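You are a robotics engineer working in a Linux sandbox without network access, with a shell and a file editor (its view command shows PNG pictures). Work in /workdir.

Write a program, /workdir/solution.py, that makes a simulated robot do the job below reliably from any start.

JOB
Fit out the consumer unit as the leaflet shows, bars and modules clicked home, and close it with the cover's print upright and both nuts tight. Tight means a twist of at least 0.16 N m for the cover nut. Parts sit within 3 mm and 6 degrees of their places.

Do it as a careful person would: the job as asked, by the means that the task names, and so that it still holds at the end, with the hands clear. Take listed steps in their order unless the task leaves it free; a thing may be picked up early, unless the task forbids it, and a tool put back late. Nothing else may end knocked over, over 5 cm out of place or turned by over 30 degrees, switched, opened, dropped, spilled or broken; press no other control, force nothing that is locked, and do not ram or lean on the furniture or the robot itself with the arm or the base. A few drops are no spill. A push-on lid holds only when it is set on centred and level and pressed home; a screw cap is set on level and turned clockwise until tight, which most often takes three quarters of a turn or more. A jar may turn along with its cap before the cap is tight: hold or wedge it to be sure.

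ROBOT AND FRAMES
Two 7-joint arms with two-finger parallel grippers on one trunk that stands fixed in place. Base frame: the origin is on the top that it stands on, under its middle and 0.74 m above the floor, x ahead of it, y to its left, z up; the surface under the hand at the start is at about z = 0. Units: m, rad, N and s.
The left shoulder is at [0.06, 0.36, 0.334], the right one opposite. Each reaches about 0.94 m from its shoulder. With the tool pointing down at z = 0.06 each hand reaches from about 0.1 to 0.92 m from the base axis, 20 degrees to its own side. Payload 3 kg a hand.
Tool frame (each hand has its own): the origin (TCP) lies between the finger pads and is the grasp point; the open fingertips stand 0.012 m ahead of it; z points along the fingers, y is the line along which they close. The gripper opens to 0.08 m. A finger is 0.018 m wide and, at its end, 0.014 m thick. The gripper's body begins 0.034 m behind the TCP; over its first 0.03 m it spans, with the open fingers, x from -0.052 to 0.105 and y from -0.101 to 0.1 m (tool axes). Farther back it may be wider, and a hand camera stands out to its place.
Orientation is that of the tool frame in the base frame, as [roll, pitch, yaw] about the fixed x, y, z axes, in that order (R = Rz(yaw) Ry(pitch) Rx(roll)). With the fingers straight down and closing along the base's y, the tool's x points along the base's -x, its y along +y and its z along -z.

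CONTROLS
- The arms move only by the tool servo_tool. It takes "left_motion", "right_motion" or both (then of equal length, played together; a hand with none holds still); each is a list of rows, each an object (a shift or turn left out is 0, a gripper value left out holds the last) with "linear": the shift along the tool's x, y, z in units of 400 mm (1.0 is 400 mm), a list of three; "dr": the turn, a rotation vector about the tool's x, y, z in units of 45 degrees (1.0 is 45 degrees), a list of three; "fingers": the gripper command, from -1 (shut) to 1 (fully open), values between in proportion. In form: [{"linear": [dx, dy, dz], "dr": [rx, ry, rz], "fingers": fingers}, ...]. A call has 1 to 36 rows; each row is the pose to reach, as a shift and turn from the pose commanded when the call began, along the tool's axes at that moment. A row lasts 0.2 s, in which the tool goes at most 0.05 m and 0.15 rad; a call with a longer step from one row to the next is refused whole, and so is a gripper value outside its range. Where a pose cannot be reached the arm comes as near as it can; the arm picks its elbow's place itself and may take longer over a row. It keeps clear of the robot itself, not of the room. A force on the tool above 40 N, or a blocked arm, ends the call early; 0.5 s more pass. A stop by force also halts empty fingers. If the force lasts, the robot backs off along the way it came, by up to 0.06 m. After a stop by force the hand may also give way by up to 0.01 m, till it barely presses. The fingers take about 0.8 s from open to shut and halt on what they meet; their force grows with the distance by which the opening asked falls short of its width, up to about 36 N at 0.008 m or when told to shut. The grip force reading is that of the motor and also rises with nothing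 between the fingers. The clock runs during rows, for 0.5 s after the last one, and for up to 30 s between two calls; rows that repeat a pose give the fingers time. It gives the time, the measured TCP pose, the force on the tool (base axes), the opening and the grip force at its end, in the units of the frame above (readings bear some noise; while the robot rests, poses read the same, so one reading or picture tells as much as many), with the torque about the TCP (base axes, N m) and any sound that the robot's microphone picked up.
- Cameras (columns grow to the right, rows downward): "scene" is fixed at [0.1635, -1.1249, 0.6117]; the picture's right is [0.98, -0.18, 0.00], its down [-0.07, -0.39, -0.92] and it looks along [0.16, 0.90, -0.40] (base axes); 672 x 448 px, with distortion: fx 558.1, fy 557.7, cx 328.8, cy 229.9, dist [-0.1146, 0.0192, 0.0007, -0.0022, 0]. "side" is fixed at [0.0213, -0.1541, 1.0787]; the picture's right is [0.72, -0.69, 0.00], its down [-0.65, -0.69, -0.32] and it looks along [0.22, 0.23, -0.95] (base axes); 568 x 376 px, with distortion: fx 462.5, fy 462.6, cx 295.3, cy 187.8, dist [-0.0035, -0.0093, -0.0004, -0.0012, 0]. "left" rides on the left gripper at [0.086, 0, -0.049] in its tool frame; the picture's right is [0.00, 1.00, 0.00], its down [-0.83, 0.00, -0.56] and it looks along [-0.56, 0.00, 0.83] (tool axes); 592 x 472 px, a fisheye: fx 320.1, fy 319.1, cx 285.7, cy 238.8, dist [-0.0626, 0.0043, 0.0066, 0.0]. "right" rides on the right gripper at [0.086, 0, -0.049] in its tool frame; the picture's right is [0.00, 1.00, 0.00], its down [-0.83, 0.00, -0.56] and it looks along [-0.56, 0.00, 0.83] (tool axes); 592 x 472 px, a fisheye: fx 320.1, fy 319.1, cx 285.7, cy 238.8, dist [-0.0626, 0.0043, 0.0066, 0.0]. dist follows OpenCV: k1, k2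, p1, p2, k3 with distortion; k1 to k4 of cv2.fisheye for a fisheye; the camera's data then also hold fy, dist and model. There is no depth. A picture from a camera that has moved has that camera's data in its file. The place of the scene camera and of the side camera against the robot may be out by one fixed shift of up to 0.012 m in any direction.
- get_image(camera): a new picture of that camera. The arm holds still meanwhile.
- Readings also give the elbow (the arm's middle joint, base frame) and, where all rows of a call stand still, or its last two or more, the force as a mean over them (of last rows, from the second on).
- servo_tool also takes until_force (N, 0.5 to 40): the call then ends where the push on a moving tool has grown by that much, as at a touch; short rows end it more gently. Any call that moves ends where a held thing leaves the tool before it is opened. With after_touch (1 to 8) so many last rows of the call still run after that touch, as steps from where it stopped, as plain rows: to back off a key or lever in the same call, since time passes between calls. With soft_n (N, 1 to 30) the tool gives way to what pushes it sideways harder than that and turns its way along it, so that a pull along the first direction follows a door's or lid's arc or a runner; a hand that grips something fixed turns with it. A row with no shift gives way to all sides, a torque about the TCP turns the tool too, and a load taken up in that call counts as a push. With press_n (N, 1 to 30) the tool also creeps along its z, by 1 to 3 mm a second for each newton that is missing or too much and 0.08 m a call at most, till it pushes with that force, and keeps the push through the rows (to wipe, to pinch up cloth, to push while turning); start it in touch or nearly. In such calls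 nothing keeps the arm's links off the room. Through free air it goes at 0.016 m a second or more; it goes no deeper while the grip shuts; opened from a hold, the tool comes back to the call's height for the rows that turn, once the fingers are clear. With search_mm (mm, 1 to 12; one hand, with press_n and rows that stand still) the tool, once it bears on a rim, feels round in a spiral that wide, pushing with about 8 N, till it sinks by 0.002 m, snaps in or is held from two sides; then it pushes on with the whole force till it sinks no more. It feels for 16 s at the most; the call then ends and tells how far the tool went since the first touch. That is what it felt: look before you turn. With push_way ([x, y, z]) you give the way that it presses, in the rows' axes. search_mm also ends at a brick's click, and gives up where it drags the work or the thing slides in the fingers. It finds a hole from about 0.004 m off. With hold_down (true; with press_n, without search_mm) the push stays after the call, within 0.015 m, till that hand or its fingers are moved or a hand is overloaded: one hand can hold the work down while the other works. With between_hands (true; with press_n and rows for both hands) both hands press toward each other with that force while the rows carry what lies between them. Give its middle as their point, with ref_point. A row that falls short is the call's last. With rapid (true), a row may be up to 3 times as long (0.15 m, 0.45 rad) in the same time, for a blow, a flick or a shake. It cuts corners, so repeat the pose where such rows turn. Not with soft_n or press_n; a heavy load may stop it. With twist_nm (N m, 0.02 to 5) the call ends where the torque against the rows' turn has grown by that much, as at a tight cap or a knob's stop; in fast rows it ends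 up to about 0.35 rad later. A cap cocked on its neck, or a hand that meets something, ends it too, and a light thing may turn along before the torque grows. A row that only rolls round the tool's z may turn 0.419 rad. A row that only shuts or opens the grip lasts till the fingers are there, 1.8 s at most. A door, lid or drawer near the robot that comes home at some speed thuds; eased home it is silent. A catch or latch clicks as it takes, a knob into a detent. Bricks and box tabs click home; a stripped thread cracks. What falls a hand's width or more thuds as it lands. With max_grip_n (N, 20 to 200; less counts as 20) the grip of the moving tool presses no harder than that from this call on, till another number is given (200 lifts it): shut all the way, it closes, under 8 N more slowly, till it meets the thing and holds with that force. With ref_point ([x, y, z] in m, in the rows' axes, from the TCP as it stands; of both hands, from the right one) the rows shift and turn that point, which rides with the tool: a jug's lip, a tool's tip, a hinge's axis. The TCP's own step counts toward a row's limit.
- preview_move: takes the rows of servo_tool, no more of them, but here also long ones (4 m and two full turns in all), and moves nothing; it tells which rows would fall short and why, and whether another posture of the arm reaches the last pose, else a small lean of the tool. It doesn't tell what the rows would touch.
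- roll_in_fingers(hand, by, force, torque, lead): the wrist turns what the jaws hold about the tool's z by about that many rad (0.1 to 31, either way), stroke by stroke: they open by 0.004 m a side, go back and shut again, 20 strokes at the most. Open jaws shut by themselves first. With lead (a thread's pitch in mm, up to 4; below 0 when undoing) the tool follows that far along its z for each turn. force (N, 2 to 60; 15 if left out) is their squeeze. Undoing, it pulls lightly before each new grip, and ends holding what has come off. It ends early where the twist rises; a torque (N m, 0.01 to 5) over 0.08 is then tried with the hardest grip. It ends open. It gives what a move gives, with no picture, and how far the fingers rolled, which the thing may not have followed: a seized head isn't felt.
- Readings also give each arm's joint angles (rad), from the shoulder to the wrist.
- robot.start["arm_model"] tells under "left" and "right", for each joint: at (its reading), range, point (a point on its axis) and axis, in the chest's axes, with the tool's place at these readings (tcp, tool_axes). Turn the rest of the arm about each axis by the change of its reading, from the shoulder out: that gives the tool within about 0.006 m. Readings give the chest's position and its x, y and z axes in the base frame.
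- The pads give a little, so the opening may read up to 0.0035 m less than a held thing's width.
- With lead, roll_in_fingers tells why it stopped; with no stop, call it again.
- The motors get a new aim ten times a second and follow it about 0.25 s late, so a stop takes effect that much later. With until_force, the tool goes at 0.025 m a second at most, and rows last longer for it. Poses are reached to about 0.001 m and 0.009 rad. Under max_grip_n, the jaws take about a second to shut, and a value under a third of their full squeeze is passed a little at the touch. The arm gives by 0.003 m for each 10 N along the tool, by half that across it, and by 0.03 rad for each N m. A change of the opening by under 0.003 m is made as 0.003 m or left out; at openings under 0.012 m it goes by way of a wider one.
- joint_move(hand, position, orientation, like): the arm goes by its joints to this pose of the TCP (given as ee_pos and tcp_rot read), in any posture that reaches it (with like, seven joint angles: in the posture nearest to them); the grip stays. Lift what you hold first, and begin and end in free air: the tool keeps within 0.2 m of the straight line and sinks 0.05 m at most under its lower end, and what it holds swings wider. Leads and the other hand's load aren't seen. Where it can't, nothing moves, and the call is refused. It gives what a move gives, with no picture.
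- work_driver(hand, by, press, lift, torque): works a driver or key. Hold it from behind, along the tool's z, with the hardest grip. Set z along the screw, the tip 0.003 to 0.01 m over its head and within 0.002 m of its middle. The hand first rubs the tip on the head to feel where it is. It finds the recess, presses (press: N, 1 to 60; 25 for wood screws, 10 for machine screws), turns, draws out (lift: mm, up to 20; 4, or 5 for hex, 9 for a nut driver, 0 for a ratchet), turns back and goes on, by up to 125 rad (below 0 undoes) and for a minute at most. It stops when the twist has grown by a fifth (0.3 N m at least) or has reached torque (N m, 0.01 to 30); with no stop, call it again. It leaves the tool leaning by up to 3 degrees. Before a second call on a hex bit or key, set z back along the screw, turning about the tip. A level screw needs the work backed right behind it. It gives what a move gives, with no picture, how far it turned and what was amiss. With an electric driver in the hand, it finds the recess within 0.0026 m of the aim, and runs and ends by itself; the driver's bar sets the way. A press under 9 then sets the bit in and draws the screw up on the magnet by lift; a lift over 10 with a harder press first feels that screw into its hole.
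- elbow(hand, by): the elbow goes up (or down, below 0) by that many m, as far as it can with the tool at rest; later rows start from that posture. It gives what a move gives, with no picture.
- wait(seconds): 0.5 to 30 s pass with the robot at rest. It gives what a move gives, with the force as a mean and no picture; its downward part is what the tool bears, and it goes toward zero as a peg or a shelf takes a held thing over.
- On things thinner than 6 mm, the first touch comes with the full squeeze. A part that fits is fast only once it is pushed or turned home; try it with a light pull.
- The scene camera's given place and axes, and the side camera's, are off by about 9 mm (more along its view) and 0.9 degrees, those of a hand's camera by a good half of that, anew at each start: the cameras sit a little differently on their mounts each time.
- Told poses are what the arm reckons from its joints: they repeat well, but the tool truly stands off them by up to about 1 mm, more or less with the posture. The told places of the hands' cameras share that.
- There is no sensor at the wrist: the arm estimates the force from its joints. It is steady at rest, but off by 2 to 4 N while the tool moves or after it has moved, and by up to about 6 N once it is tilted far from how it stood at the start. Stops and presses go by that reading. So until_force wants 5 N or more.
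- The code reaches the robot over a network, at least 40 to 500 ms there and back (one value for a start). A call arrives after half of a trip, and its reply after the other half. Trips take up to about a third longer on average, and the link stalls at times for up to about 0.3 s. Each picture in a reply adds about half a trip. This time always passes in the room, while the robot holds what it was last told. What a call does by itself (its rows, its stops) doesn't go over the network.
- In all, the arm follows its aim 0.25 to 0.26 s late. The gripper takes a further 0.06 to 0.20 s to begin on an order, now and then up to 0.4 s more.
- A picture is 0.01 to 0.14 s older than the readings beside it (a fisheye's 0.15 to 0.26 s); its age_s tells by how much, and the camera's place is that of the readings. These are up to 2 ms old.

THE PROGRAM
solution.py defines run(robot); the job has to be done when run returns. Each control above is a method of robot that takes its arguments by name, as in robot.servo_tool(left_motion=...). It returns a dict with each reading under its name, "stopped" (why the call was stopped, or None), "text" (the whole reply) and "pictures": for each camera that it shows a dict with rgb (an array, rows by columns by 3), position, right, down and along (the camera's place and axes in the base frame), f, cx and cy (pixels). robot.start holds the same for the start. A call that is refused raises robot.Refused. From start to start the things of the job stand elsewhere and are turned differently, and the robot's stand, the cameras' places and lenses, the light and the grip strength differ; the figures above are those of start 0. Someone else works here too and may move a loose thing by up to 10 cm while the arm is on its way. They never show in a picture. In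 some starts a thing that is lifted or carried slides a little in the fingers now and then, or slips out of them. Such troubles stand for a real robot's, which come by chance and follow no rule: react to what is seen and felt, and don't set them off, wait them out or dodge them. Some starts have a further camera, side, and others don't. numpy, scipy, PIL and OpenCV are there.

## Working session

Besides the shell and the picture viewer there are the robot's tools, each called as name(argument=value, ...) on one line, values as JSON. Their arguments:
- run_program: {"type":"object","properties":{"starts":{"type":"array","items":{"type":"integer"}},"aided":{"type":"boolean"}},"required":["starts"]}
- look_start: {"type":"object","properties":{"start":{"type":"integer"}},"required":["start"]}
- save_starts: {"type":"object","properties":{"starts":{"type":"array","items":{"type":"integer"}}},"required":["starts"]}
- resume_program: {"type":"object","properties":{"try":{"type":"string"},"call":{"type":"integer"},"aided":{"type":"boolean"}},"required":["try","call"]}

Start 0 reads:
clock: 0.0
left_ee_pos: [0.6313, 0.0932, 0.2972]
left_tcp_rot: [3.14, 0.0, -3.141]
left_ft_force: [0.0, 0.0, 0.0]
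left_ft_torque: [0.0, 0.0, 0.0]
left_gripper_width: 0.08
left_grip_force: 0.1
left_joint angles: [0.36, 0.278, 0.086, 1.792, -0.028, 1.073, 0.456]
left_elbow: [0.213, 0.2952, 0.6149]
right_ee_pos: [0.4139, -0.3771, 0.356]
right_tcp_rot: [-3.141, -0.001, 3.138]
right_ft_force: [0.0, 0.0, 0.0]
right_ft_torque: [0.0, 0.0, 0.0]
right_gripper_width: 0.08
right_grip_force: 0.1
right_joint angles: [-0.051, -0.628, 0.002, 2.602, 0.0, 1.169, -0.045]
right_elbow: [-0.059, -0.3539, 0.638]
chest position: [0.0001, 0.0, 0.334]
chest axes: [[1.0, 0.0, 0.0], [0.0, 1.0, 0.0], [0.0, 0.0, 1.0]]
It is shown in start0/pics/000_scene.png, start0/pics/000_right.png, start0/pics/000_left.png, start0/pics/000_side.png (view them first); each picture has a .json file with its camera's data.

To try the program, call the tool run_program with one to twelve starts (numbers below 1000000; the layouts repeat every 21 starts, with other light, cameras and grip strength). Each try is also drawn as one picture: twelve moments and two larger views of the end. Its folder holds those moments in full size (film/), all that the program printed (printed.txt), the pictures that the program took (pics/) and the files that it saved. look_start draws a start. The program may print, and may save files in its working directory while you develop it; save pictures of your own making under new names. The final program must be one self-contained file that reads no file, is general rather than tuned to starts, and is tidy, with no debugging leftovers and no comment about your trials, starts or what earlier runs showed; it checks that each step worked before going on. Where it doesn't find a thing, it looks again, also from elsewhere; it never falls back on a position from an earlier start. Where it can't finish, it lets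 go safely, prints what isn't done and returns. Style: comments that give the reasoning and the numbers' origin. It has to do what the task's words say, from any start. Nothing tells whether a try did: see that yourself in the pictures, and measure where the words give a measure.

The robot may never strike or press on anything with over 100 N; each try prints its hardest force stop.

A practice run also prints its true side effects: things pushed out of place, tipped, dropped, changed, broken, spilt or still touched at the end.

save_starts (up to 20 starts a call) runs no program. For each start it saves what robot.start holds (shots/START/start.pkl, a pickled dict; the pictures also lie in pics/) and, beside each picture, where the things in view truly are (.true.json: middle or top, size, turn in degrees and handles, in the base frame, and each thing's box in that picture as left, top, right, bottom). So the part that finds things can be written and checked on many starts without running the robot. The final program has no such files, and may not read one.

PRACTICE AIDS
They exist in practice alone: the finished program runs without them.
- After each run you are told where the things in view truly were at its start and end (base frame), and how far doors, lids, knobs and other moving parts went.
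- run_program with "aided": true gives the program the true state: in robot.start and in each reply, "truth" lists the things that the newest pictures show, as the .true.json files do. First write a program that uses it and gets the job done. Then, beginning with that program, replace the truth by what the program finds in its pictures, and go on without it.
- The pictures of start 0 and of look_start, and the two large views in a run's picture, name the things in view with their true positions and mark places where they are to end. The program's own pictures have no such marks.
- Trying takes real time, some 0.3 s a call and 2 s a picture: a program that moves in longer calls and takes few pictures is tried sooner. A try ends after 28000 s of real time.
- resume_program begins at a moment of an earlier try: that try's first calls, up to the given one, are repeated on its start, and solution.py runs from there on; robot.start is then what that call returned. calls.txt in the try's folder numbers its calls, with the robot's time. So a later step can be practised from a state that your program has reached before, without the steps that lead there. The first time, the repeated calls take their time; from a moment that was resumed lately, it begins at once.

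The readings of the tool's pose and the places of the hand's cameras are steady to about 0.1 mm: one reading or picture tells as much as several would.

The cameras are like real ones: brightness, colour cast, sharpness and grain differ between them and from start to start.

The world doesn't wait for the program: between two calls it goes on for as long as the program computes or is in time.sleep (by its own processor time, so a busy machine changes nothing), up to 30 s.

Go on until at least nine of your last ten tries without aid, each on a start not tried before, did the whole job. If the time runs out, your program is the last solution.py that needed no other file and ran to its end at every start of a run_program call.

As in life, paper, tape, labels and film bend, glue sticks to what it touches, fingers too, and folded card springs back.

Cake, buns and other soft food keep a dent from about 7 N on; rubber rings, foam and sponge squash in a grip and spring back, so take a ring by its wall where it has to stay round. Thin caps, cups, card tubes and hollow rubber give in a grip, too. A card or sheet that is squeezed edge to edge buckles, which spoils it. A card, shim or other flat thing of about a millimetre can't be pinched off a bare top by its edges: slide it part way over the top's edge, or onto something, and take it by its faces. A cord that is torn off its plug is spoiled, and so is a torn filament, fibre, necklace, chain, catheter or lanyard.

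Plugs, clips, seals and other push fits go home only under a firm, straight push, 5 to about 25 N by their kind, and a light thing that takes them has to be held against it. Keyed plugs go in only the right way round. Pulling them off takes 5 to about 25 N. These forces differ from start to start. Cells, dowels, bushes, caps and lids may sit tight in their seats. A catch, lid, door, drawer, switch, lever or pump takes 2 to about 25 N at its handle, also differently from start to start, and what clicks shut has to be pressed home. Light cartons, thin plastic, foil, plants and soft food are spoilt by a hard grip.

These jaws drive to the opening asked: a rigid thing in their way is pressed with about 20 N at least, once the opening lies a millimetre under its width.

```bash
cd /workdir; ls -laR . | head -50; nproc; free -g; python3 -c "import cv2, numpy, scipy; print(cv2.__version__, numpy.__version__, scipy.__version__)"; for f in start0/pics/*.json; do echo $f; cat $f; echo; done
```

```text
.:
total 16
drwxr-xr-x  4 agent agent 4096 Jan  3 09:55 .
drwxr-xr-x 22 root  root  4096 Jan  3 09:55 ..
drwxr-xr-x  2 agent agent 4096 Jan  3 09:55 pics
drwxr-xr-x  3 agent agent 4096 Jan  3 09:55 start0

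./pics:
total 8
drwxr-xr-x 2 agent agent 4096 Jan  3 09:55 .
drwxr-xr-x 4 agent agent 4096 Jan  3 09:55 ..

./start0:
total 12
drwxr-xr-x 3 agent agent 4096 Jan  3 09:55 .
drwxr-xr-x 4 agent agent 4096 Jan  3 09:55 ..
drwxr-xr-x 2 agent agent 4096 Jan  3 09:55 pics

./start0/pics:
total 1740
drwxr-xr-x 2 agent agent   4096 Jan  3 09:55 .
drwxr-xr-x 3 agent agent   4096 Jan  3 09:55 ..
-rw-r--r-- 1 agent agent    267 Jan  1  1970 000_left.json
-rw-r--r-- 1 agent agent 462759 Jan  1  1970 000_left.png
-rw-r--r-- 1 agent agent    269 Jan  1  1970 000_right.json
-rw-r--r-- 1 agent agent 404008 Jan  1  1970 000_right.png
-rw-r--r-- 1 agent agent    275 Jan  1  1970 000_scene.json
-rw-r--r-- 1 agent agent 524646 Jan  1  1970 000_scene.png
-rw-r--r-- 1 agent agent    278 Jan  1  1970 000_side.json
-rw-r--r-- 1 agent agent 357417 Jan  1  1970 000_side.png
2
               total        used        free      shared  buff/cache   available
Mem:               3           0           3           0           0           3
Swap:              0           0           0
4.12.0 2.3.5 1.16.1
start0/pics/000_left.json
{"position": [0.5439, 0.092, 0.3459], "right": [-0.0009, 1.0, 0.0008], "down": [0.8272, 0.0003, 0.5619], "along": [0.5619, 0.0011, -0.8272], "f": 320.1, "cx": 285.7, "cy": 238.8, "fy": 319.1, "dist": [-0.0626, 0.0043, 0.0066, 0.0], "model": "fisheye", "age_s": 0.186}
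start0/pics/000_right.json
{"position": [0.3279, -0.377, 0.4059], "right": [0.0031, 1.0, -0.0016], "down": [0.8283, -0.0017, 0.5603], "along": [0.5603, -0.003, -0.8283], "f": 320.1, "cx": 285.7, "cy": 238.8, "fy": 319.1, "dist": [-0.0626, 0.0043, 0.0066, 0.0], "model": "fisheye", "age_s": 0.157}
start0/pics/000_scene.json
{"position": [0.1635, -1.1249, 0.6117], "right": [0.984, -0.1783, 0.0], "down": [-0.0713, -0.3937, -0.9165], "along": [0.1634, 0.9018, -0.4001], "f": 558.1, "cx": 328.8, "cy": 229.9, "fy": 557.7, "dist": [-0.1146, 0.0192, 0.0007, -0.0022, 0], "model": "radial", "age_s": 0.1}
start0/pics/000_side.json
{"position": [0.0213, -0.1541, 1.0787], "right": [0.7243, -0.6895, 0.0], "down": [-0.6541, -0.6872, -0.3161], "along": [0.218, 0.229, -0.9487], "f": 462.5, "cx": 295.3, "cy": 187.8, "fy": 462.6, "dist": [-0.0035, -0.0093, -0.0004, -0.0012, 0], "model": "radial", "age_s": 0.106}
```

View /workdir/start0/pics/000_scene.png

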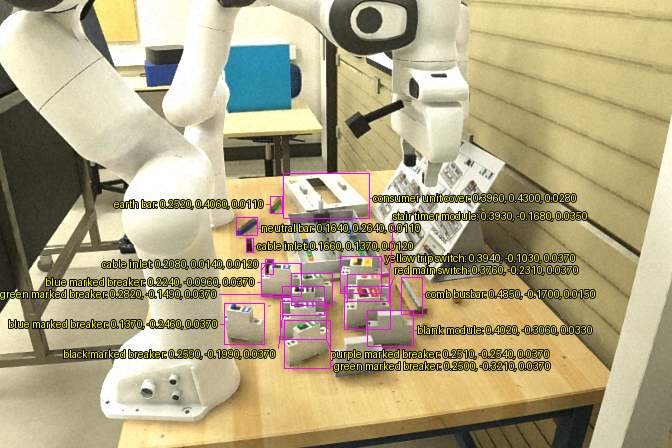

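View /workdir/start0/pics/000_right.png

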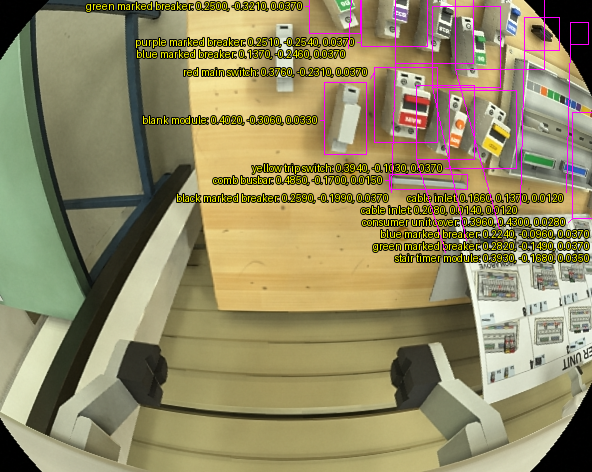

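View /workdir/start0/pics/000_left.png

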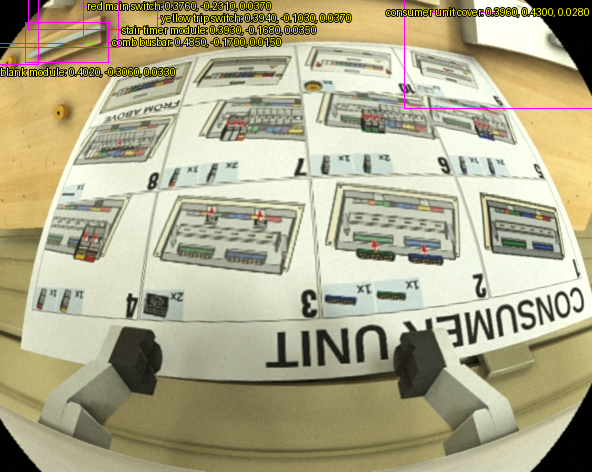

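View /workdir/start0/pics/000_side.png

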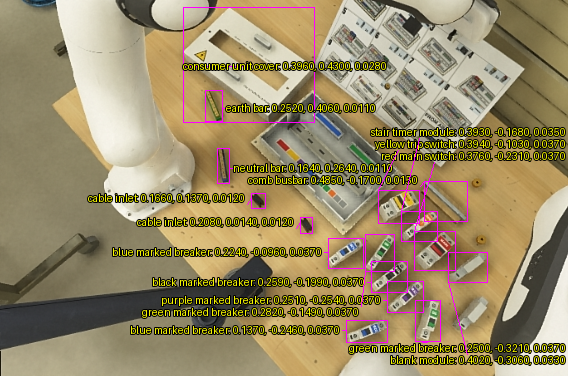

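save_starts(starts=[0,1,2,3,4,5,6,7,8,9,10,11,12,13,14,15,16,17,18,19])

```text
shots/0: start.pkl, pics/000_scene.true.json, pics/000_right.true.json, pics/000_left.true.json, pics/000_side.true.json
shots/1: start.pkl, pics/000_scene.true.json, pics/000_right.true.json, pics/000_left.true.json, pics/000_side.true.json
shots/2: start.pkl, pics/000_scene.true.json, pics/000_right.true.json, pics/000_left.true.json, pics/000_side.true.json
shots/3: start.pkl, pics/000_scene.true.json, pics/000_right.true.json, pics/000_left.true.json, pics/000_side.true.json
shots/4: start.pkl, pics/000_scene.true.json, pics/000_right.true.json, pics/000_left.true.json, pics/000_side.true.json
shots/5: start.pkl, pics/000_scene.true.json, pics/000_right.true.json, pics/000_left.true.json, pics/000_side.true.json
shots/6: start.pkl, pics/000_scene.true.json, pics/000_right.true.json, pics/000_left.true.json, pics/000_side.true.json
shots/7: start.pkl, pics/000_scene.true.json, pics/000_right.true.json, pics/000_left.true.json, pics/000_side.true.json
shots/8: start.pkl, pics/000_scene.true.json, pics/000_right.true.json, pics/000_left.true.json, pics/000_side.true.json
shots/9: start.pkl, pics/000_scene.true.json, pics/000_right.true.json, pics/000_left.true.json, pics/000_side.true.json
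shots/10: start.pkl, pics/000_scene.true.json, pics/000_right.true.json, pics/000_left.true.json, pics/000_side.true.json
shots/11: start.pkl, pics/000_scene.true.json, pics/000_right.true.json, pics/000_left.true.json, pics/000_side.true.json
shots/12: start.pkl, pics/000_scene.true.json, pics/000_right.true.json, pics/000_left.true.json, pics/000_side.true.json
shots/13: start.pkl, pics/000_scene.true.json, pics/000_right.true.json, pics/000_left.true.json, pics/000_side.true.json
shots/14: start.pkl, pics/000_scene.true.json, pics/000_right.true.json, pics/000_left.true.json, pics/000_side.true.json
shots/15: start.pkl, pics/000_scene.true.json, pics/000_right.true.json, pics/000_left.true.json, pics/000_side.true.json
shots/16: start.pkl, pics/000_scene.true.json, pics/000_right.true.json, pics/000_left.true.json, pics/000_side.true.json
shots/17: start.pkl, pics/000_scene.true.json, pics/000_right.true.json, pics/000_left.true.json, pics/000_side.true.json
shots/18: start.pkl, pics/000_scene.true.json, pics/000_right.true.json, pics/000_left.true.json, pics/000_side.true.json
shots/19: start.pkl, pics/000_scene.true.json, pics/000_right.true.json, pics/000_left.true.json, pics/000_side.true.json
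```

look_start(start=1)

```text
clock: 0.0
left_ee_pos: [0.5614, -0.0358, 0.3069]
left_tcp_rot: [-3.141, 0.0, -3.142]
left_ft_force: [0.0, 0.0, 0.0]
left_ft_torque: [0.0, 0.0, 0.0]
left_gripper_width: 0.0799
left_grip_force: 0.1
left_joint angles: [0.602, 0.295, 0.073, 1.742, -0.024, 1.107, 0.682]
left_elbow: [0.1969, 0.2578, 0.612]
right_ee_pos: [0.4679, -0.4818, 0.2869]
right_tcp_rot: [3.141, 0.0, -3.142]
right_ft_force: [0.0, 0.0, 0.0]
right_ft_torque: [0.0, 0.0, 0.0]
right_gripper_width: 0.0799
right_grip_force: 0.1
right_joint angles: [-0.309, -0.311, 0.019, 2.531, 0.007, 0.923, -0.295]
right_elbow: [0.043, -0.353, 0.6602]
chest position: [-0.0, 0.0001, 0.3339]
chest axes: [[1.0, 0.0, 0.0], [0.0, 1.0, 0.0], [0.0, 0.0, 1.0]]
head pan, tilt: [0.11, 1.131]
pictures: runs/002_start1/pics/000_scene.png, runs/002_start1/pics/000_right.png, runs/002_start1/pics/000_left.png, runs/002_start1/pics/000_side.png
```

```bash
cd /workdir; ls shots/0 shots/0/pics; cat shots/0/pics/000_side.true.json; echo; python3 -c "
import pickle
d=pickle.load(open('shots/0/start.pkl','rb'))
for k,v in d.items():
    if k=='pictures':
        for c,p in v.items(): print(c,{a:(b if a!='rgb' else b.shape) for a,b in p.items()})
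    else: print(k,v)
"
```

```text
shots/0:
pics
start.pkl

shots/0/pics:
000_left.json
000_left.png
000_left.true.json
000_right.json
000_right.png
000_right.true.json
000_scene.json
000_scene.png
000_scene.true.json
000_side.json
000_side.png
000_side.true.json
{"time_s": 0.0, "things": [{"name": "cable inlet", "centre": [0.166, 0.137, 0.012], "size": [0.031, 0.014, 0.024], "yaw": -92.0, "tilt": 0, "foot_top_z": [0.0, 0.024], "box": [251, 193, 265, 208]}, {"name": "cable inlet", "centre": [0.208, 0.014, 0.012], "size": [0.031, 0.014, 0.024], "yaw": -101.0, "tilt": 0, "foot_top_z": [0.0, 0.024], "box": [300, 217, 312, 233]}, {"name": "comb busbar", "centre": [0.485, -0.17, 0.015], "size": [0.124, 0.008, 0.021], "yaw": -90.0, "tilt": 0, "foot_top_z": [0.005, 0.026], "box": [424, 181, 467, 221]}, {"name": "consumer unit cover", "centre": [0.396, 0.43, 0.028], "size": [0.29, 0.18, 0.056], "yaw": -83.0, "tilt": 0, "foot_top_z": [0.0, 0.056], "box": [183, 7, 314, 122]}, {"name": "neutral bar", "centre": [0.164, 0.264, 0.011], "size": [0.086, 0.014, 0.022], "yaw": -122.0, "tilt": 0, "foot_top_z": [0.0, 0.022], "box": [217, 148, 229, 183]}, {"name": "earth bar", "centre": [0.252, 0.406, 0.011], "size": [0.086, 0.014, 0.022], "yaw": -110.0, "tilt": 0, "foot_top_z": [0.0, 0.022], "box": [205, 90, 222, 121]}, {"name": "red main switch", "centre": [0.376, -0.231, 0.037], "size": [0.036, 0.082, 0.073], "yaw": -92.0, "tilt": 0, "foot_top_z": [0.0, 0.073], "box": [414, 231, 455, 270]}, {"name": "yellow trip switch", "centre": [0.394, -0.103, 0.037], "size": [0.036, 0.082, 0.073], "yaw": -107.0, "tilt": 0, "foot_top_z": [0.0, 0.073], "box": [378, 190, 419, 223]}, {"name": "purple marked breaker", "centre": [0.251, -0.254, 0.037], "size": [0.018, 0.082, 0.073], "yaw": -94.0, "tilt": 0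, "foot_top_z": [0.0, 0.073], "box": [387, 281, 423, 312]}, {"name": "blue marked breaker", "centre": [0.224, -0.096, 0.037], "size": [0.018, 0.082, 0.073], "yaw": -100.0, "tilt": 0, "foot_top_z": [0.0, 0.073], "box": [328, 238, 363, 268]}, {"name": "blue marked breaker", "centre": [0.137, -0.246, 0.037], "size": [0.018, 0.082, 0.073], "yaw": -113.0, "tilt": 0, "foot_top_z": [0.0, 0.073], "box": [346, 320, 387, 342]}, {"name": "black marked breaker", "centre": [0.259, -0.199, 0.037], "size": [0.018, 0.082, 0.073], "yaw": -97.0, "tilt": 0, "foot_top_z": [0.0, 0.073], "box": [371, 261, 407, 292]}, {"name": "green marked breaker", "centre": [0.25, -0.321, 0.037], "size": [0.018, 0.082, 0.073], "yaw": -65.0, "tilt": 0, "foot_top_z": [0.0, 0.073], "box": [415, 300, 440, 341]}, {"name": "green marked breaker", "centre": [0.282, -0.149, 0.037], "size": [0.018, 0.082, 0.073], "yaw": -80.0, "tilt": 0, "foot_top_z": [0.0, 0.073], "box": [365, 234, 394, 271]}, {"name": "stair timer module", "centre": [0.393, -0.168, 0.035], "size": [0.018, 0.082, 0.07], "yaw": -98.0, "tilt": 0, "foot_top_z": [0.0, 0.07], "box": [401, 211, 437, 241]}, {"name": "blank module", "centre": [0.402, -0.306, 0.033], "size": [0.018, 0.082, 0.066], "yaw": -99.0, "tilt": 0, "foot_top_z": [0.0, 0.066], "box": [448, 252, 487, 282]}]}
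stopped None
text clock: 0.0
left_ee_pos: [0.6313, 0.0932, 0.2972]
left_tcp_rot: [3.14, 0.0, -3.141]
left_ft_force: [0.0, 0.0, 0.0]
left_ft_torque: [0.0, 0.0, 0.0]
left_gripper_width: 0.08
left_grip_force: 0.1
left_joint angles: [0.36, 0.278, 0.086, 1.792, -0.028, 1.073, 0.456]
left_elbow: [0.213, 0.2952, 0.6149]
right_ee_pos: [0.4139, -0.3771, 0.356]
right_tcp_rot: [-3.141, -0.001, 3.138]
right_ft_force: [0.0, 0.0, 0.0]
right_ft_torque: [0.0, 0.0, 0.0]
right_gripper_width: 0.08
right_grip_force: 0.1
right_joint angles: [-0.051, -0.628, 0.002, 2.602, 0.0, 1.169, -0.045]
right_elbow: [-0.059, -0.3539, 0.638]
chest position: [0.0001, 0.0, 0.334]
chest axes: [[1.0, 0.0, 0.0], [0.0, 1.0, 0.0], [0.0, 0.0, 1.0]]
clock 0.0
left_ee_pos [0.6313, 0.0932, 0.2972]
left_tcp_rot [3.14, 0.0, -3.141]
left_ft_force [0.0, 0.0, 0.0]
left_ft_torque [0.0, 0.0, 0.0]
left_gripper_width 0.08
left_grip_force 0.1
left_joint angles [0.36, 0.278, 0.086, 1.792, -0.028, 1.073, 0.456]
left_elbow [0.213, 0.2952, 0.6149]
right_ee_pos [0.4139, -0.3771, 0.356]
right_tcp_rot [-3.141, -0.001, 3.138]
right_ft_force [0.0, 0.0, 0.0]
right_ft_torque [0.0, 0.0, 0.0]
right_gripper_width 0.08
right_grip_force 0.1
right_joint angles [-0.051, -0.628, 0.002, 2.602, 0.0, 1.169, -0.045]
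right_elbow [-0.059, -0.3539, 0.638]
chest position [0.0001, 0.0, 0.334]
chest axes [[1.0, 0.0, 0.0], [0.0, 1.0, 0.0], [0.0, 0.0, 1.0]]
scene {'position': array([ 0.1635, -1.1249,  0.6117]), 'right': array([ 0.984 , -0.1783,  0.    ]), 'down': array([-0.0713, -0.3937, -0.9165]), 'along': array([ 0.1634,  0.9018, -0.4001]), 'f': 558.1, 'cx': 328.8, 'cy': 229.9, 'fy': 557.7, 'dist': array([-0.1146,  0.0192,  0.0007, -0.0022,  0.    ]), 'model': 'radial', 'age_s': 0.1, 'rgb': (448, 672, 3)}
right {'position': array([ 0.3279, -0.377 ,  0.4059]), 'right': array([ 0.0031,  1.    , -0.0016]), 'down': array([ 0.8283, -0.0017,  0.5603]), 'along': array([ 0.5603, -0.003 , -0.8283]), 'f': 320.1, 'cx': 285.7, 'cy': 238.8, 'fy': 319.1, 'dist': array([-0.0626,  0.0043,  0.0066,  0.    ]), 'model': 'fisheye', 'age_s': 0.157, 'rgb': (472, 592, 3)}
left {'position': array([0.5439, 0.092 , 0.3459]), 'right': array([-9.e-04,  1.e+00,  8.e-04]), 'down': array([8.272e-01, 3.000e-04, 5.619e-01]), 'along': array([ 0.5619,  0.0011, -0.8272]), 'f': 320.1, 'cx': 285.7, 'cy': 238.8, 'fy': 319.1, 'dist': array([-0.0626,  0.0043,  0.0066,  0.    ]), 'model': 'fisheye', 'age_s': 0.186, 'rgb': (472, 592, 3)}
side {'position': array([ 0.0213, -0.1541,  1.0787]), 'right': array([ 0.7243, -0.6895,  0.    ]), 'down': array([-0.6541, -0.6872, -0.3161]), 'along': array([ 0.218 ,  0.229 , -0.9487]), 'f': 462.5, 'cx': 295.3, 'cy': 187.8, 'fy': 462.6, 'dist': array([-0.0035, -0.0093, -0.0004, -0.0012,  0.    ]), 'model': 'radial', 'age_s': 0.106, 'rgb': (376, 568, 3)}
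arm_model {'left': {'at': [0.35884, 0.27821, 0.08639, 1.79193, -0.02793, 1.07338, 0.45588], 'range': [[-2.86234, 2.86234], [-1.72788, 1.72788], [-2.86234, 2.86234], [0.10472, 3.03687], [-2.86234, 2.86234], [-0.57596, 3.12414], [-3.64774, 2.07694]], 'point': [[0.06, 0.36, 0.0], [0.06, 0.36, 0.0], [0.1413, 0.3295, 0.3039], [0.2128, 0.2951, 0.2813], [0.5522, 0.1316, 0.1703], [0.5522, 0.1316, 0.1703], [0.6312, 0.0931, 0.0632]], 'axis': [[0.0, 0.0, -1.0], [0.3512, 0.9363, 0.0], [-0.2572, 0.0965, -0.9615], [0.4275, 0.9037, -0.0237], [-0.7892, 0.3858, 0.4778], [0.4396, 0.8982, 0.0008], [0.0004, -0.0011, 1.0]], 'slides': [False, False, False, False, False, False, False], 'tcp': [0.6312, 0.0932, -0.0368], 'tool_axes': [[-1.0, -0.0008, 0.0004], [-0.0008, 1.0, 0.0011], [-0.0004, 0.0011, -1.0]]}, 'right': {'at': [-0.04992, -0.62797, 0.0014, 2.60211, -0.00017, 1.16972, -0.04573], 'range': [[-2.86234, 2.86234], [-1.72788, 1.72788], [-2.86234, 2.86234], [0.10472, 3.03687], [-2.86234, 2.86234], [-0.57596, 3.12414], [-3.64774, 2.07694]], 'point': [[0.06, -0.36, 0.0], [0.06, -0.36, 0.0], [-0.1254, -0.3507, 0.2558], [-0.0587, -0.3539, 0.3042], [0.3264, -0.3728, 0.2294], [0.3264, -0.3728, 0.2294], [0.414, -0.3772, 0.1222]], 'axis': [[0.0, 0.0, 1.0], [0.0499, 0.9988, 0.0], [-0.5868, 0.0293, 0.8092], [0.0488, 0.9988, -0.0008], [0.9186, -0.0452, -0.3925], [0.0487, 0.9988, -0.001], [-0.0023, -0.0009, -1.0]], 'slides': [False, False, False, False, False, False, False], 'tcp': [0.4138, -0.3773, 0.0222], 'tool_axes': [[-1.0, 0.003, 0.0023], [0.003, 1.0, -0.0009], [-0.0023, -0.0009, -1.0]]}}
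```

```bash
cd /workdir; mkdir -p dev view; cat > dev/sheet.py <<'E'
import cv2, numpy as np, sys, glob
def sheet(files, out, cols=3, scale=1.0, labels=None):
    ims=[]
    for i,f in enumerate(files):
        im=cv2.imread(f) if isinstance(f,str) else f.copy()
        if im is None: im=np.zeros((100,100,3),np.uint8)
        if scale!=1: im=cv2.resize(im,None,fx=scale,fy=scale,interpolation=cv2.INTER_CUBIC if scale>1 else cv2.INTER_AREA)
        lab=labels[i] if labels else (f if isinstance(f,str) else '')
        cv2.putText(im,str(lab)[-40:],(3,14),0,0.45,(0,0,255),1)
        ims.append(im)
    h=max(i.shape[0] for i in ims); w=max(i.shape[1] for i in ims)
    rows=(len(ims)+cols-1)//cols
    S=np.zeros((rows*h,cols*w,3),np.uint8)
    for k,im in enumerate(ims):
        r,c=divmod(k,cols); S[r*h:r*h+im.shape[0],c*w:c*w+im.shape[1]]=im
    cv2.imwrite(out,S)
if __name__=='__main__':
    sheet(sys.argv[4:],sys.argv[1],int(sys.argv[2]),float(sys.argv[3]))
E
python3 dev/sheet.py view/a.png 3 1 shots/{0,1,2,3,4,5,6,7,8}/pics/000_side.png; python3 dev/sheet.py view/b.png 3 1 shots/{9,10,11,12,13,14,15,16,17}/pics/000_side.png
```

```text
(no output)
```

View /workdir/view/a.png

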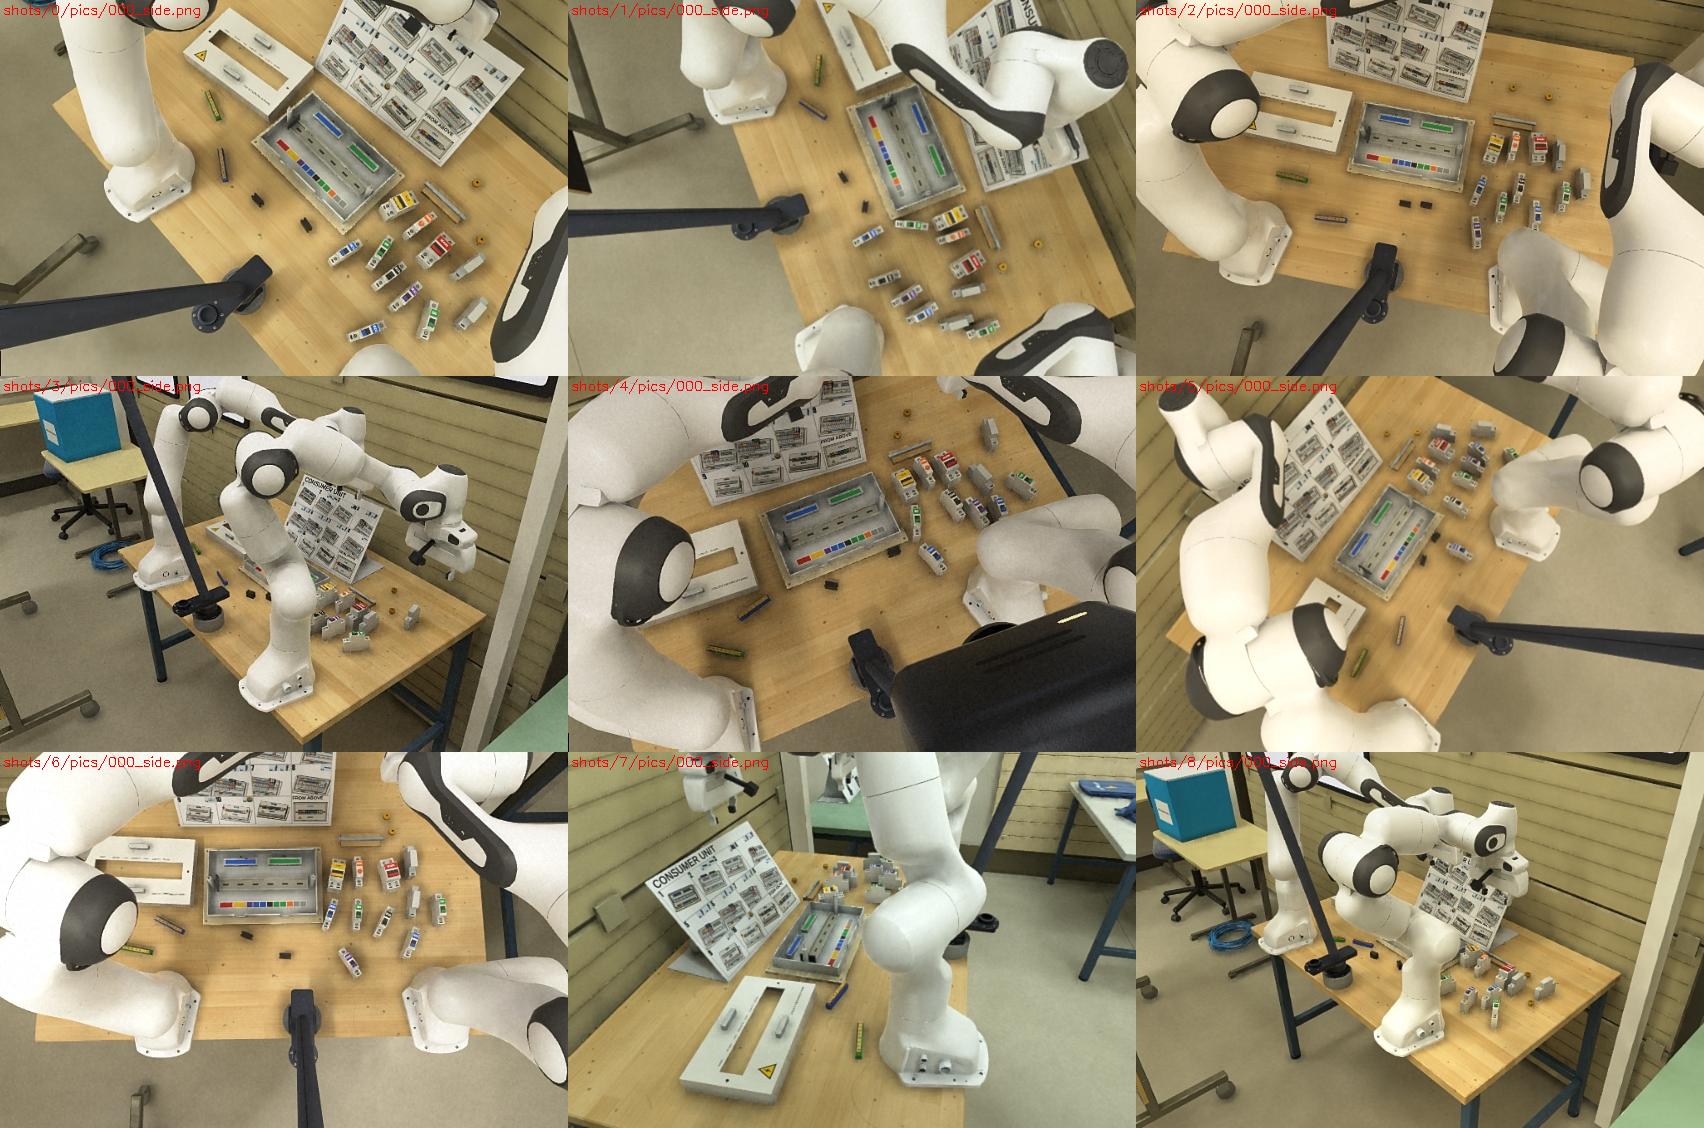

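View /workdir/view/b.png

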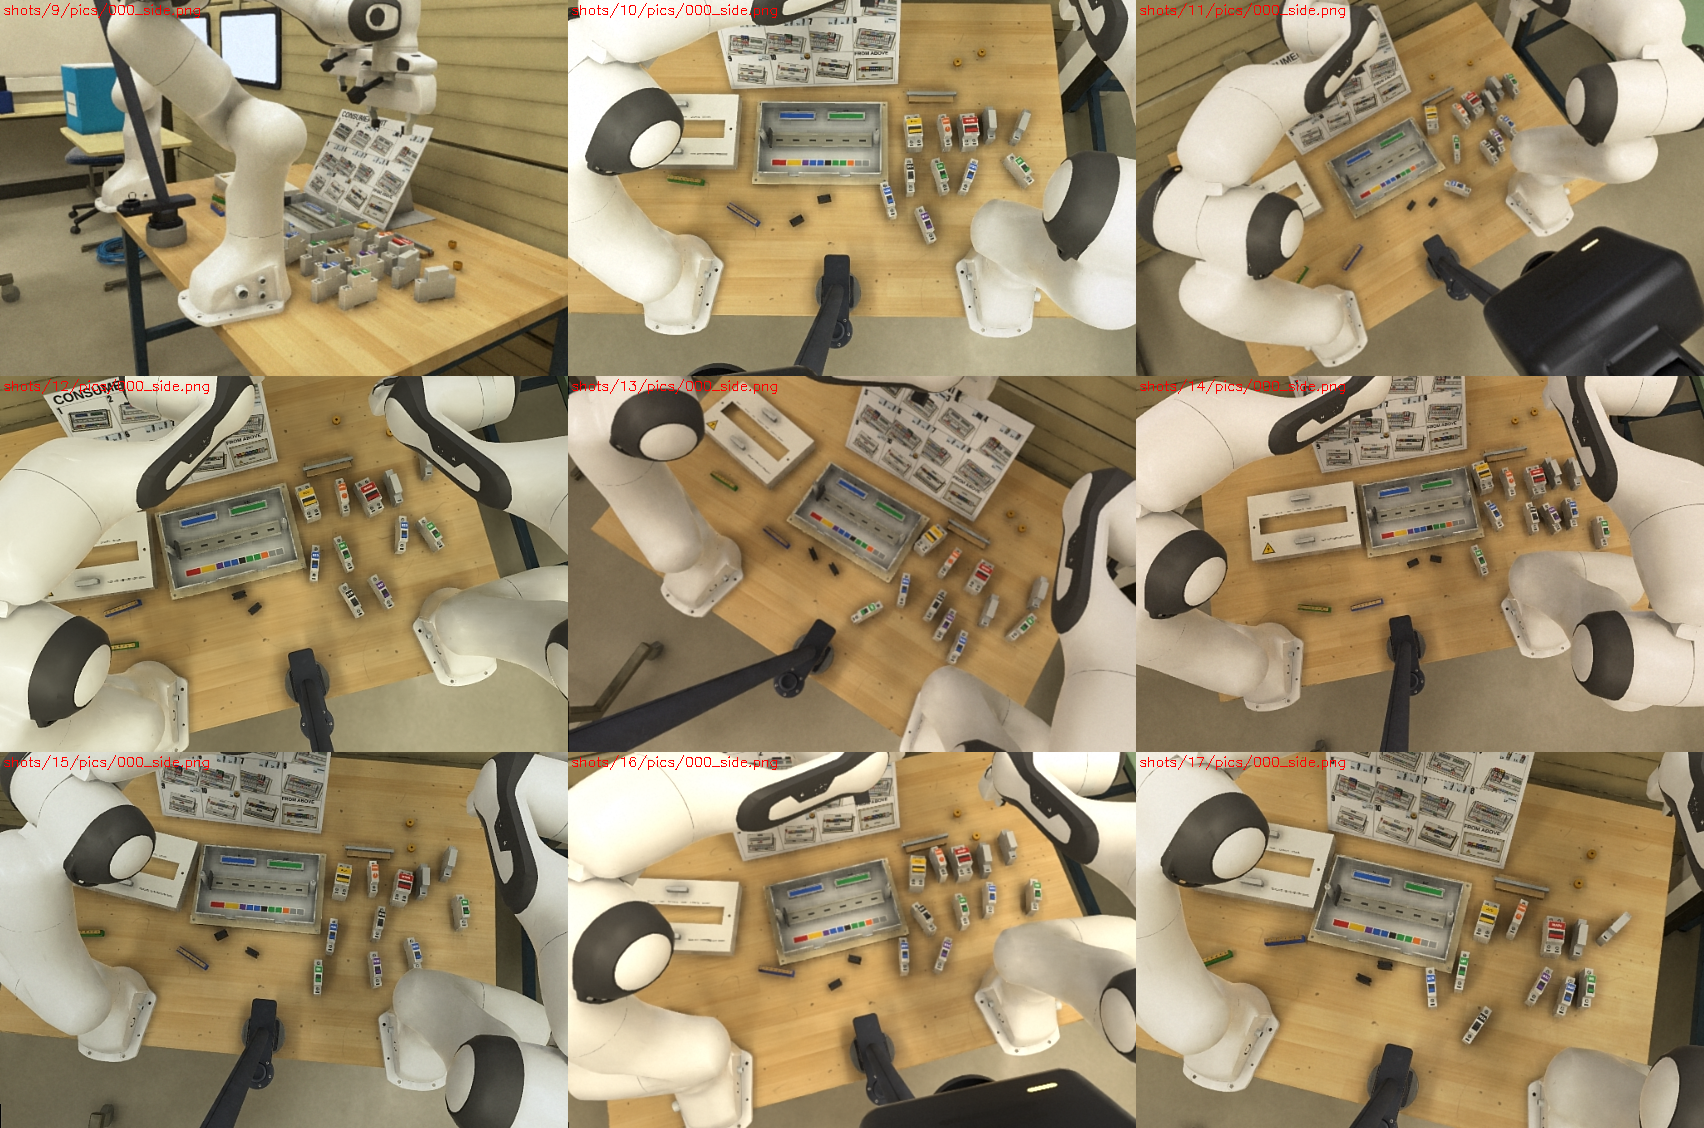

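```bash
cd /workdir; cat > dev/truth.py <<'E'
import json,glob,collections,numpy as np
A=collections.defaultdict(list)
for s in range(21):
    seen={}
    for f in glob.glob(f'shots/{s}/pics/*.true.json'):
        for t in json.load(open(f))['things']:
            seen[(t['name'],tuple(t['centre']) if 'centre' in t else str(t))]=t
    for (n,c),t in seen.items(): A[n].append((s,t))
for n,l in A.items():
    c=np.array([t['centre'] for s,t in l]); y=np.array([t['yaw'] for s,t in l])
    print(n,len(l),l[0][1]['size'],'x',c[:,0].min(),c[:,0].max(),'y',c[:,1].min(),c[:,1].max(),'yaw',y.min(),y.max(), set(k for s,t in l for k in t))
E
python3 dev/truth.py
cat > solution.py <<'E'
import numpy as np, cv2, pickle
from scipy.spatial.transform import Rotation as Rot
def run(robot):
    print(robot.start.get('truth'))
    print([a for a in dir(robot) if not a.startswith('_')])
    r=robot.get_image(camera='left')
    print(r.keys()); print(r['text'])
    r=robot.servo_tool(left_motion=[{'linear':[0,0,-0.1]}])
    print(r.keys(), r['pictures'].keys()); print(r['text'])
    r=robot.preview_move(left_motion=[{'linear':[0,0,-0.1]},{'linear':[-2,0,-0.1]}])
    print(r)
    r=robot.wait(seconds=0.5)
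    print(r)
E
```

```text
cable inlet 40 [0.031, 0.014, 0.024] x 0.164 0.239 y -0.186 0.147 yaw -125.0 -55.0 {'centre', 'box', 'name', 'size', 'tilt', 'foot_top_z', 'yaw'}
comb busbar 20 [0.124, 0.008, 0.021] x 0.485 0.485 y -0.37 -0.17 yaw -90.0 -90.0 {'centre', 'box', 'name', 'size', 'tilt', 'foot_top_z', 'yaw'}
consumer unit cover 20 [0.29, 0.18, 0.056] x 0.378 0.436 y 0.215 0.482 yaw -107.0 -83.0 {'centre', 'box', 'name', 'size', 'tilt', 'foot_top_z', 'yaw'}
neutral bar 20 [0.086, 0.014, 0.022] x 0.117 0.262 y 0.085 0.378 yaw -122.0 -56.0 {'centre', 'box', 'name', 'size', 'tilt', 'foot_top_z', 'yaw'}
earth bar 20 [0.086, 0.014, 0.022] x 0.139 0.261 y 0.209 0.476 yaw -124.0 -51.0 {'centre', 'box', 'name', 'size', 'tilt', 'foot_top_z', 'yaw'}
red main switch 20 [0.036, 0.082, 0.073] x 0.376 0.411 y -0.443 -0.231 yaw -98.0 -69.0 {'centre', 'box', 'name', 'size', 'tilt', 'foot_top_z', 'yaw'}
yellow trip switch 20 [0.036, 0.082, 0.073] x 0.374 0.418 y -0.322 -0.095 yaw -113.0 -67.0 {'centre', 'box', 'name', 'size', 'tilt', 'foot_top_z', 'yaw'}
purple marked breaker 20 [0.018, 0.082, 0.073] x 0.143 0.28 y -0.448 -0.126 yaw -125.0 -57.0 {'centre', 'box', 'name', 'size', 'tilt', 'foot_top_z', 'yaw'}
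blue marked breaker 40 [0.018, 0.082, 0.073] x 0.137 0.303 y -0.501 -0.028 yaw -121.0 -51.0 {'centre', 'box', 'name', 'size', 'tilt', 'foot_top_z', 'yaw'}
black marked breaker 20 [0.018, 0.082, 0.073] x 0.146 0.298 y -0.399 -0.138 yaw -118.0 -72.0 {'centre', 'box', 'name', 'size', 'tilt', 'foot_top_z', 'yaw'}
green marked breaker 40 [0.018, 0.082, 0.073] x 0.143 0.388 y -0.57 -0.057 yaw -126.0 -54.0 {'centre', 'box', 'name', 'size', 'tilt', 'foot_top_z', 'yaw'}
stair timer module 20 [0.018, 0.082, 0.07] x 0.379 0.409 y -0.381 -0.156 yaw -100.0 -76.0 {'centre', 'box', 'name', 'size', 'tilt', 'foot_top_z', 'yaw'}
blank module 20 [0.018, 0.082, 0.066] x 0.302 0.408 y -0.503 -0.299 yaw -100.0 -72.0 {'centre', 'box', 'name', 'size', 'tilt', 'foot_top_z', 'yaw'}
```

run_program(starts=[0], aided=true)

```text
start 0: the program ran to its end; ended at 3 s after 4 calls; force stops 0; side effects: none; picture: runs/003_start0/film.png
truly, at the start (base frame, m): cable inlet middle [0.166, 0.137, 0.012], turned -92.0 degrees; cable inlet middle [0.208, 0.014, 0.012], turned -101.0 degrees; comb busbar middle [0.485, -0.17, 0.015], turned -90.0 degrees; consumer unit cover middle [0.396, 0.43, 0.028], turned -83.0 degrees; neutral bar middle [0.164, 0.264, 0.011], turned -122.0 degrees; earth bar middle [0.252, 0.406, 0.011], turned -110.0 degrees; red main switch middle [0.376, -0.231, 0.037], turned -92.0 degrees; yellow trip switch middle [0.394, -0.103, 0.037], turned -107.0 degrees; purple marked breaker middle [0.251, -0.254, 0.037], turned -94.0 degrees; blue marked breaker middle [0.224, -0.096, 0.037], turned -100.0 degrees; blue marked breaker middle [0.137, -0.246, 0.037], turned -113.0 degrees; black marked breaker middle [0.259, -0.199, 0.037], turned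 -97.0 degrees; green marked breaker middle [0.25, -0.321, 0.037], turned -65.0 degrees; green marked breaker middle [0.282, -0.149, 0.037], turned -80.0 degrees; stair timer module middle [0.393, -0.168, 0.035], turned -98.0 degrees; blank module middle [0.402, -0.306, 0.033], turned -99.0 degrees
truly, at the end (base frame, m): cable inlet middle [0.166, 0.137, 0.012], turned -92.0 degrees; cable inlet middle [0.208, 0.014, 0.012], turned -101.0 degrees; comb busbar middle [0.485, -0.17, 0.015], turned -90.0 degrees; consumer unit cover middle [0.396, 0.43, 0.028], turned -83.0 degrees; neutral bar middle [0.164, 0.264, 0.011], turned -122.0 degrees; earth bar middle [0.252, 0.406, 0.011], turned -110.0 degrees; red main switch middle [0.376, -0.231, 0.037], turned -92.0 degrees; yellow trip switch middle [0.394, -0.103, 0.037], turned -107.0 degrees; purple marked breaker middle [0.251, -0.254, 0.037], turned -94.0 degrees; blue marked breaker middle [0.224, -0.096, 0.037], turned -100.0 degrees; blue marked breaker middle [0.137, -0.246, 0.037], turned -113.0 degrees; black marked breaker middle [0.259, -0.199, 0.037], turned -97.0 degrees; green marked breaker middle [0.25, -0.321, 0.037], turned -65.0 degrees; green marked breaker middle [0.282, -0.149, 0.037], turned -80.0 degrees; stair timer module middle [0.393, -0.168, 0.035], turned -98.0 degrees; blank module middle [0.402, -0.306, 0.033], turned -99.0 degrees
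8], 'chest position': [0.0001, 0.0, 0.334], 'chest axes': [[1.0, 0.0, 0.0], [0.0, 1.0, 0.0], [0.0, 0.0, 1.0]], 'truth': [{'name': 'cable inlet', 'centre': [0.166, 0.137, 0.012], 'size': [0.031, 0.014, 0.024], 'yaw': -92.0, 'tilt': 0, 'foot_top_z': [0.0, 0.024]}, {'name': 'cable inlet', 'centre': [0.208, 0.014, 0.012], 'size': [0.031, 0.014, 0.024], 'yaw': -101.0, 'tilt': 0, 'foot_top_z': [0.0, 0.024]}, {'name': 'comb busbar', 'centre': [0.485, -0.17, 0.015], 'size': [0.124, 0.008, 0.021], 'yaw': -90.0, 'tilt': 0, 'foot_top_z': [0.005, 0.026]}, {'name': 'consumer unit cover', 'centre': [0.396, 0.43, 0.028], 'size': [0.29, 0.18, 0.056], 'yaw': -83.0, 'tilt': 0, 'foot_top_z': [0.0, 0.056]}, {'name': 'neutral bar', 'centre': [0.164, 0.264, 0.011], 'size': [0.086, 0.014, 0.022], 'yaw': -122.0, 'tilt': 0, 'foot_top_z': [0.0, 0.022]}, {'name': 'earth bar', 'centre': [0.252, 0.406, 0.011], 'size': [0.086, 0.014, 0.022], 'yaw': -110.0, 'tilt': 0, 'foot_top_z': [0.0, 0.022]}, {'name': 'red main switch', 'centre': [0.376, -0.231, 0.037], 'size': [0.036, 0.082, 0.073], 'yaw': -92.0, 'tilt': 0, 'foot_top_z': [0.0, 0.073]}, {'name': 'yellow trip switch', 'centre': [0.394, -0.103, 0.037], 'size': [0.036, 0.082, 0.073], 'yaw': -107.0, 'tilt': 0, 'foot_top_z': [0.0, 0.073]}, {'name': 'purple marked breaker', 'centre': [0.251, -0.254, 0.037], 'size': [0.018, 0.082, 0.073], 'yaw': -94.0, 'tilt': 0, 'foot_top_z': [0.0, 0.073]}, {'name': 'blue marked breaker', 'centre': [0.224, -0.096, 0.037], 'size': [0.018, 0.082, 0.073], 'yaw': -100.0, 'tilt': 0, 'foot_top_z': [0.0, 0.073]}, {'name': 'blue marked breaker', 'centre': [0.137, -0.246, 0.037], 'size': [0.018, 0.082, 0.073], 'yaw': -113.0, 'tilt': 0, 'foot_top_z': [0.0, 0.073]}, {'name': 'black marked breaker', 'centre': [0.259, -0.199, 0.037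], 'size': [0.018, 0.082, 0.073], 'yaw': -97.0, 'tilt': 0, 'foot_top_z': [0.0, 0.073]}, {'name': 'green marked breaker', 'centre': [0.25, -0.321, 0.037], 'size': [0.018, 0.082, 0.073], 'yaw': -65.0, 'tilt': 0, 'foot_top_z': [0.0, 0.073]}, {'name': 'green marked breaker', 'centre': [0.282, -0.149, 0.037], 'size': [0.018, 0.082, 0.073], 'yaw': -80.0, 'tilt': 0, 'foot_top_z': [0.0, 0.073]}, {'name': 'stair timer module', 'centre': [0.393, -0.168, 0.035], 'size': [0.018, 0.082, 0.07], 'yaw': -98.0, 'tilt': 0, 'foot_top_z': [0.0, 0.07]}, {'name': 'blank module', 'centre': [0.402, -0.306, 0.033], 'size': [0.018, 0.082, 0.066], 'yaw': -99.0, 'tilt': 0, 'foot_top_z': [0.0, 0.066]}], 'pictures': {}}
```

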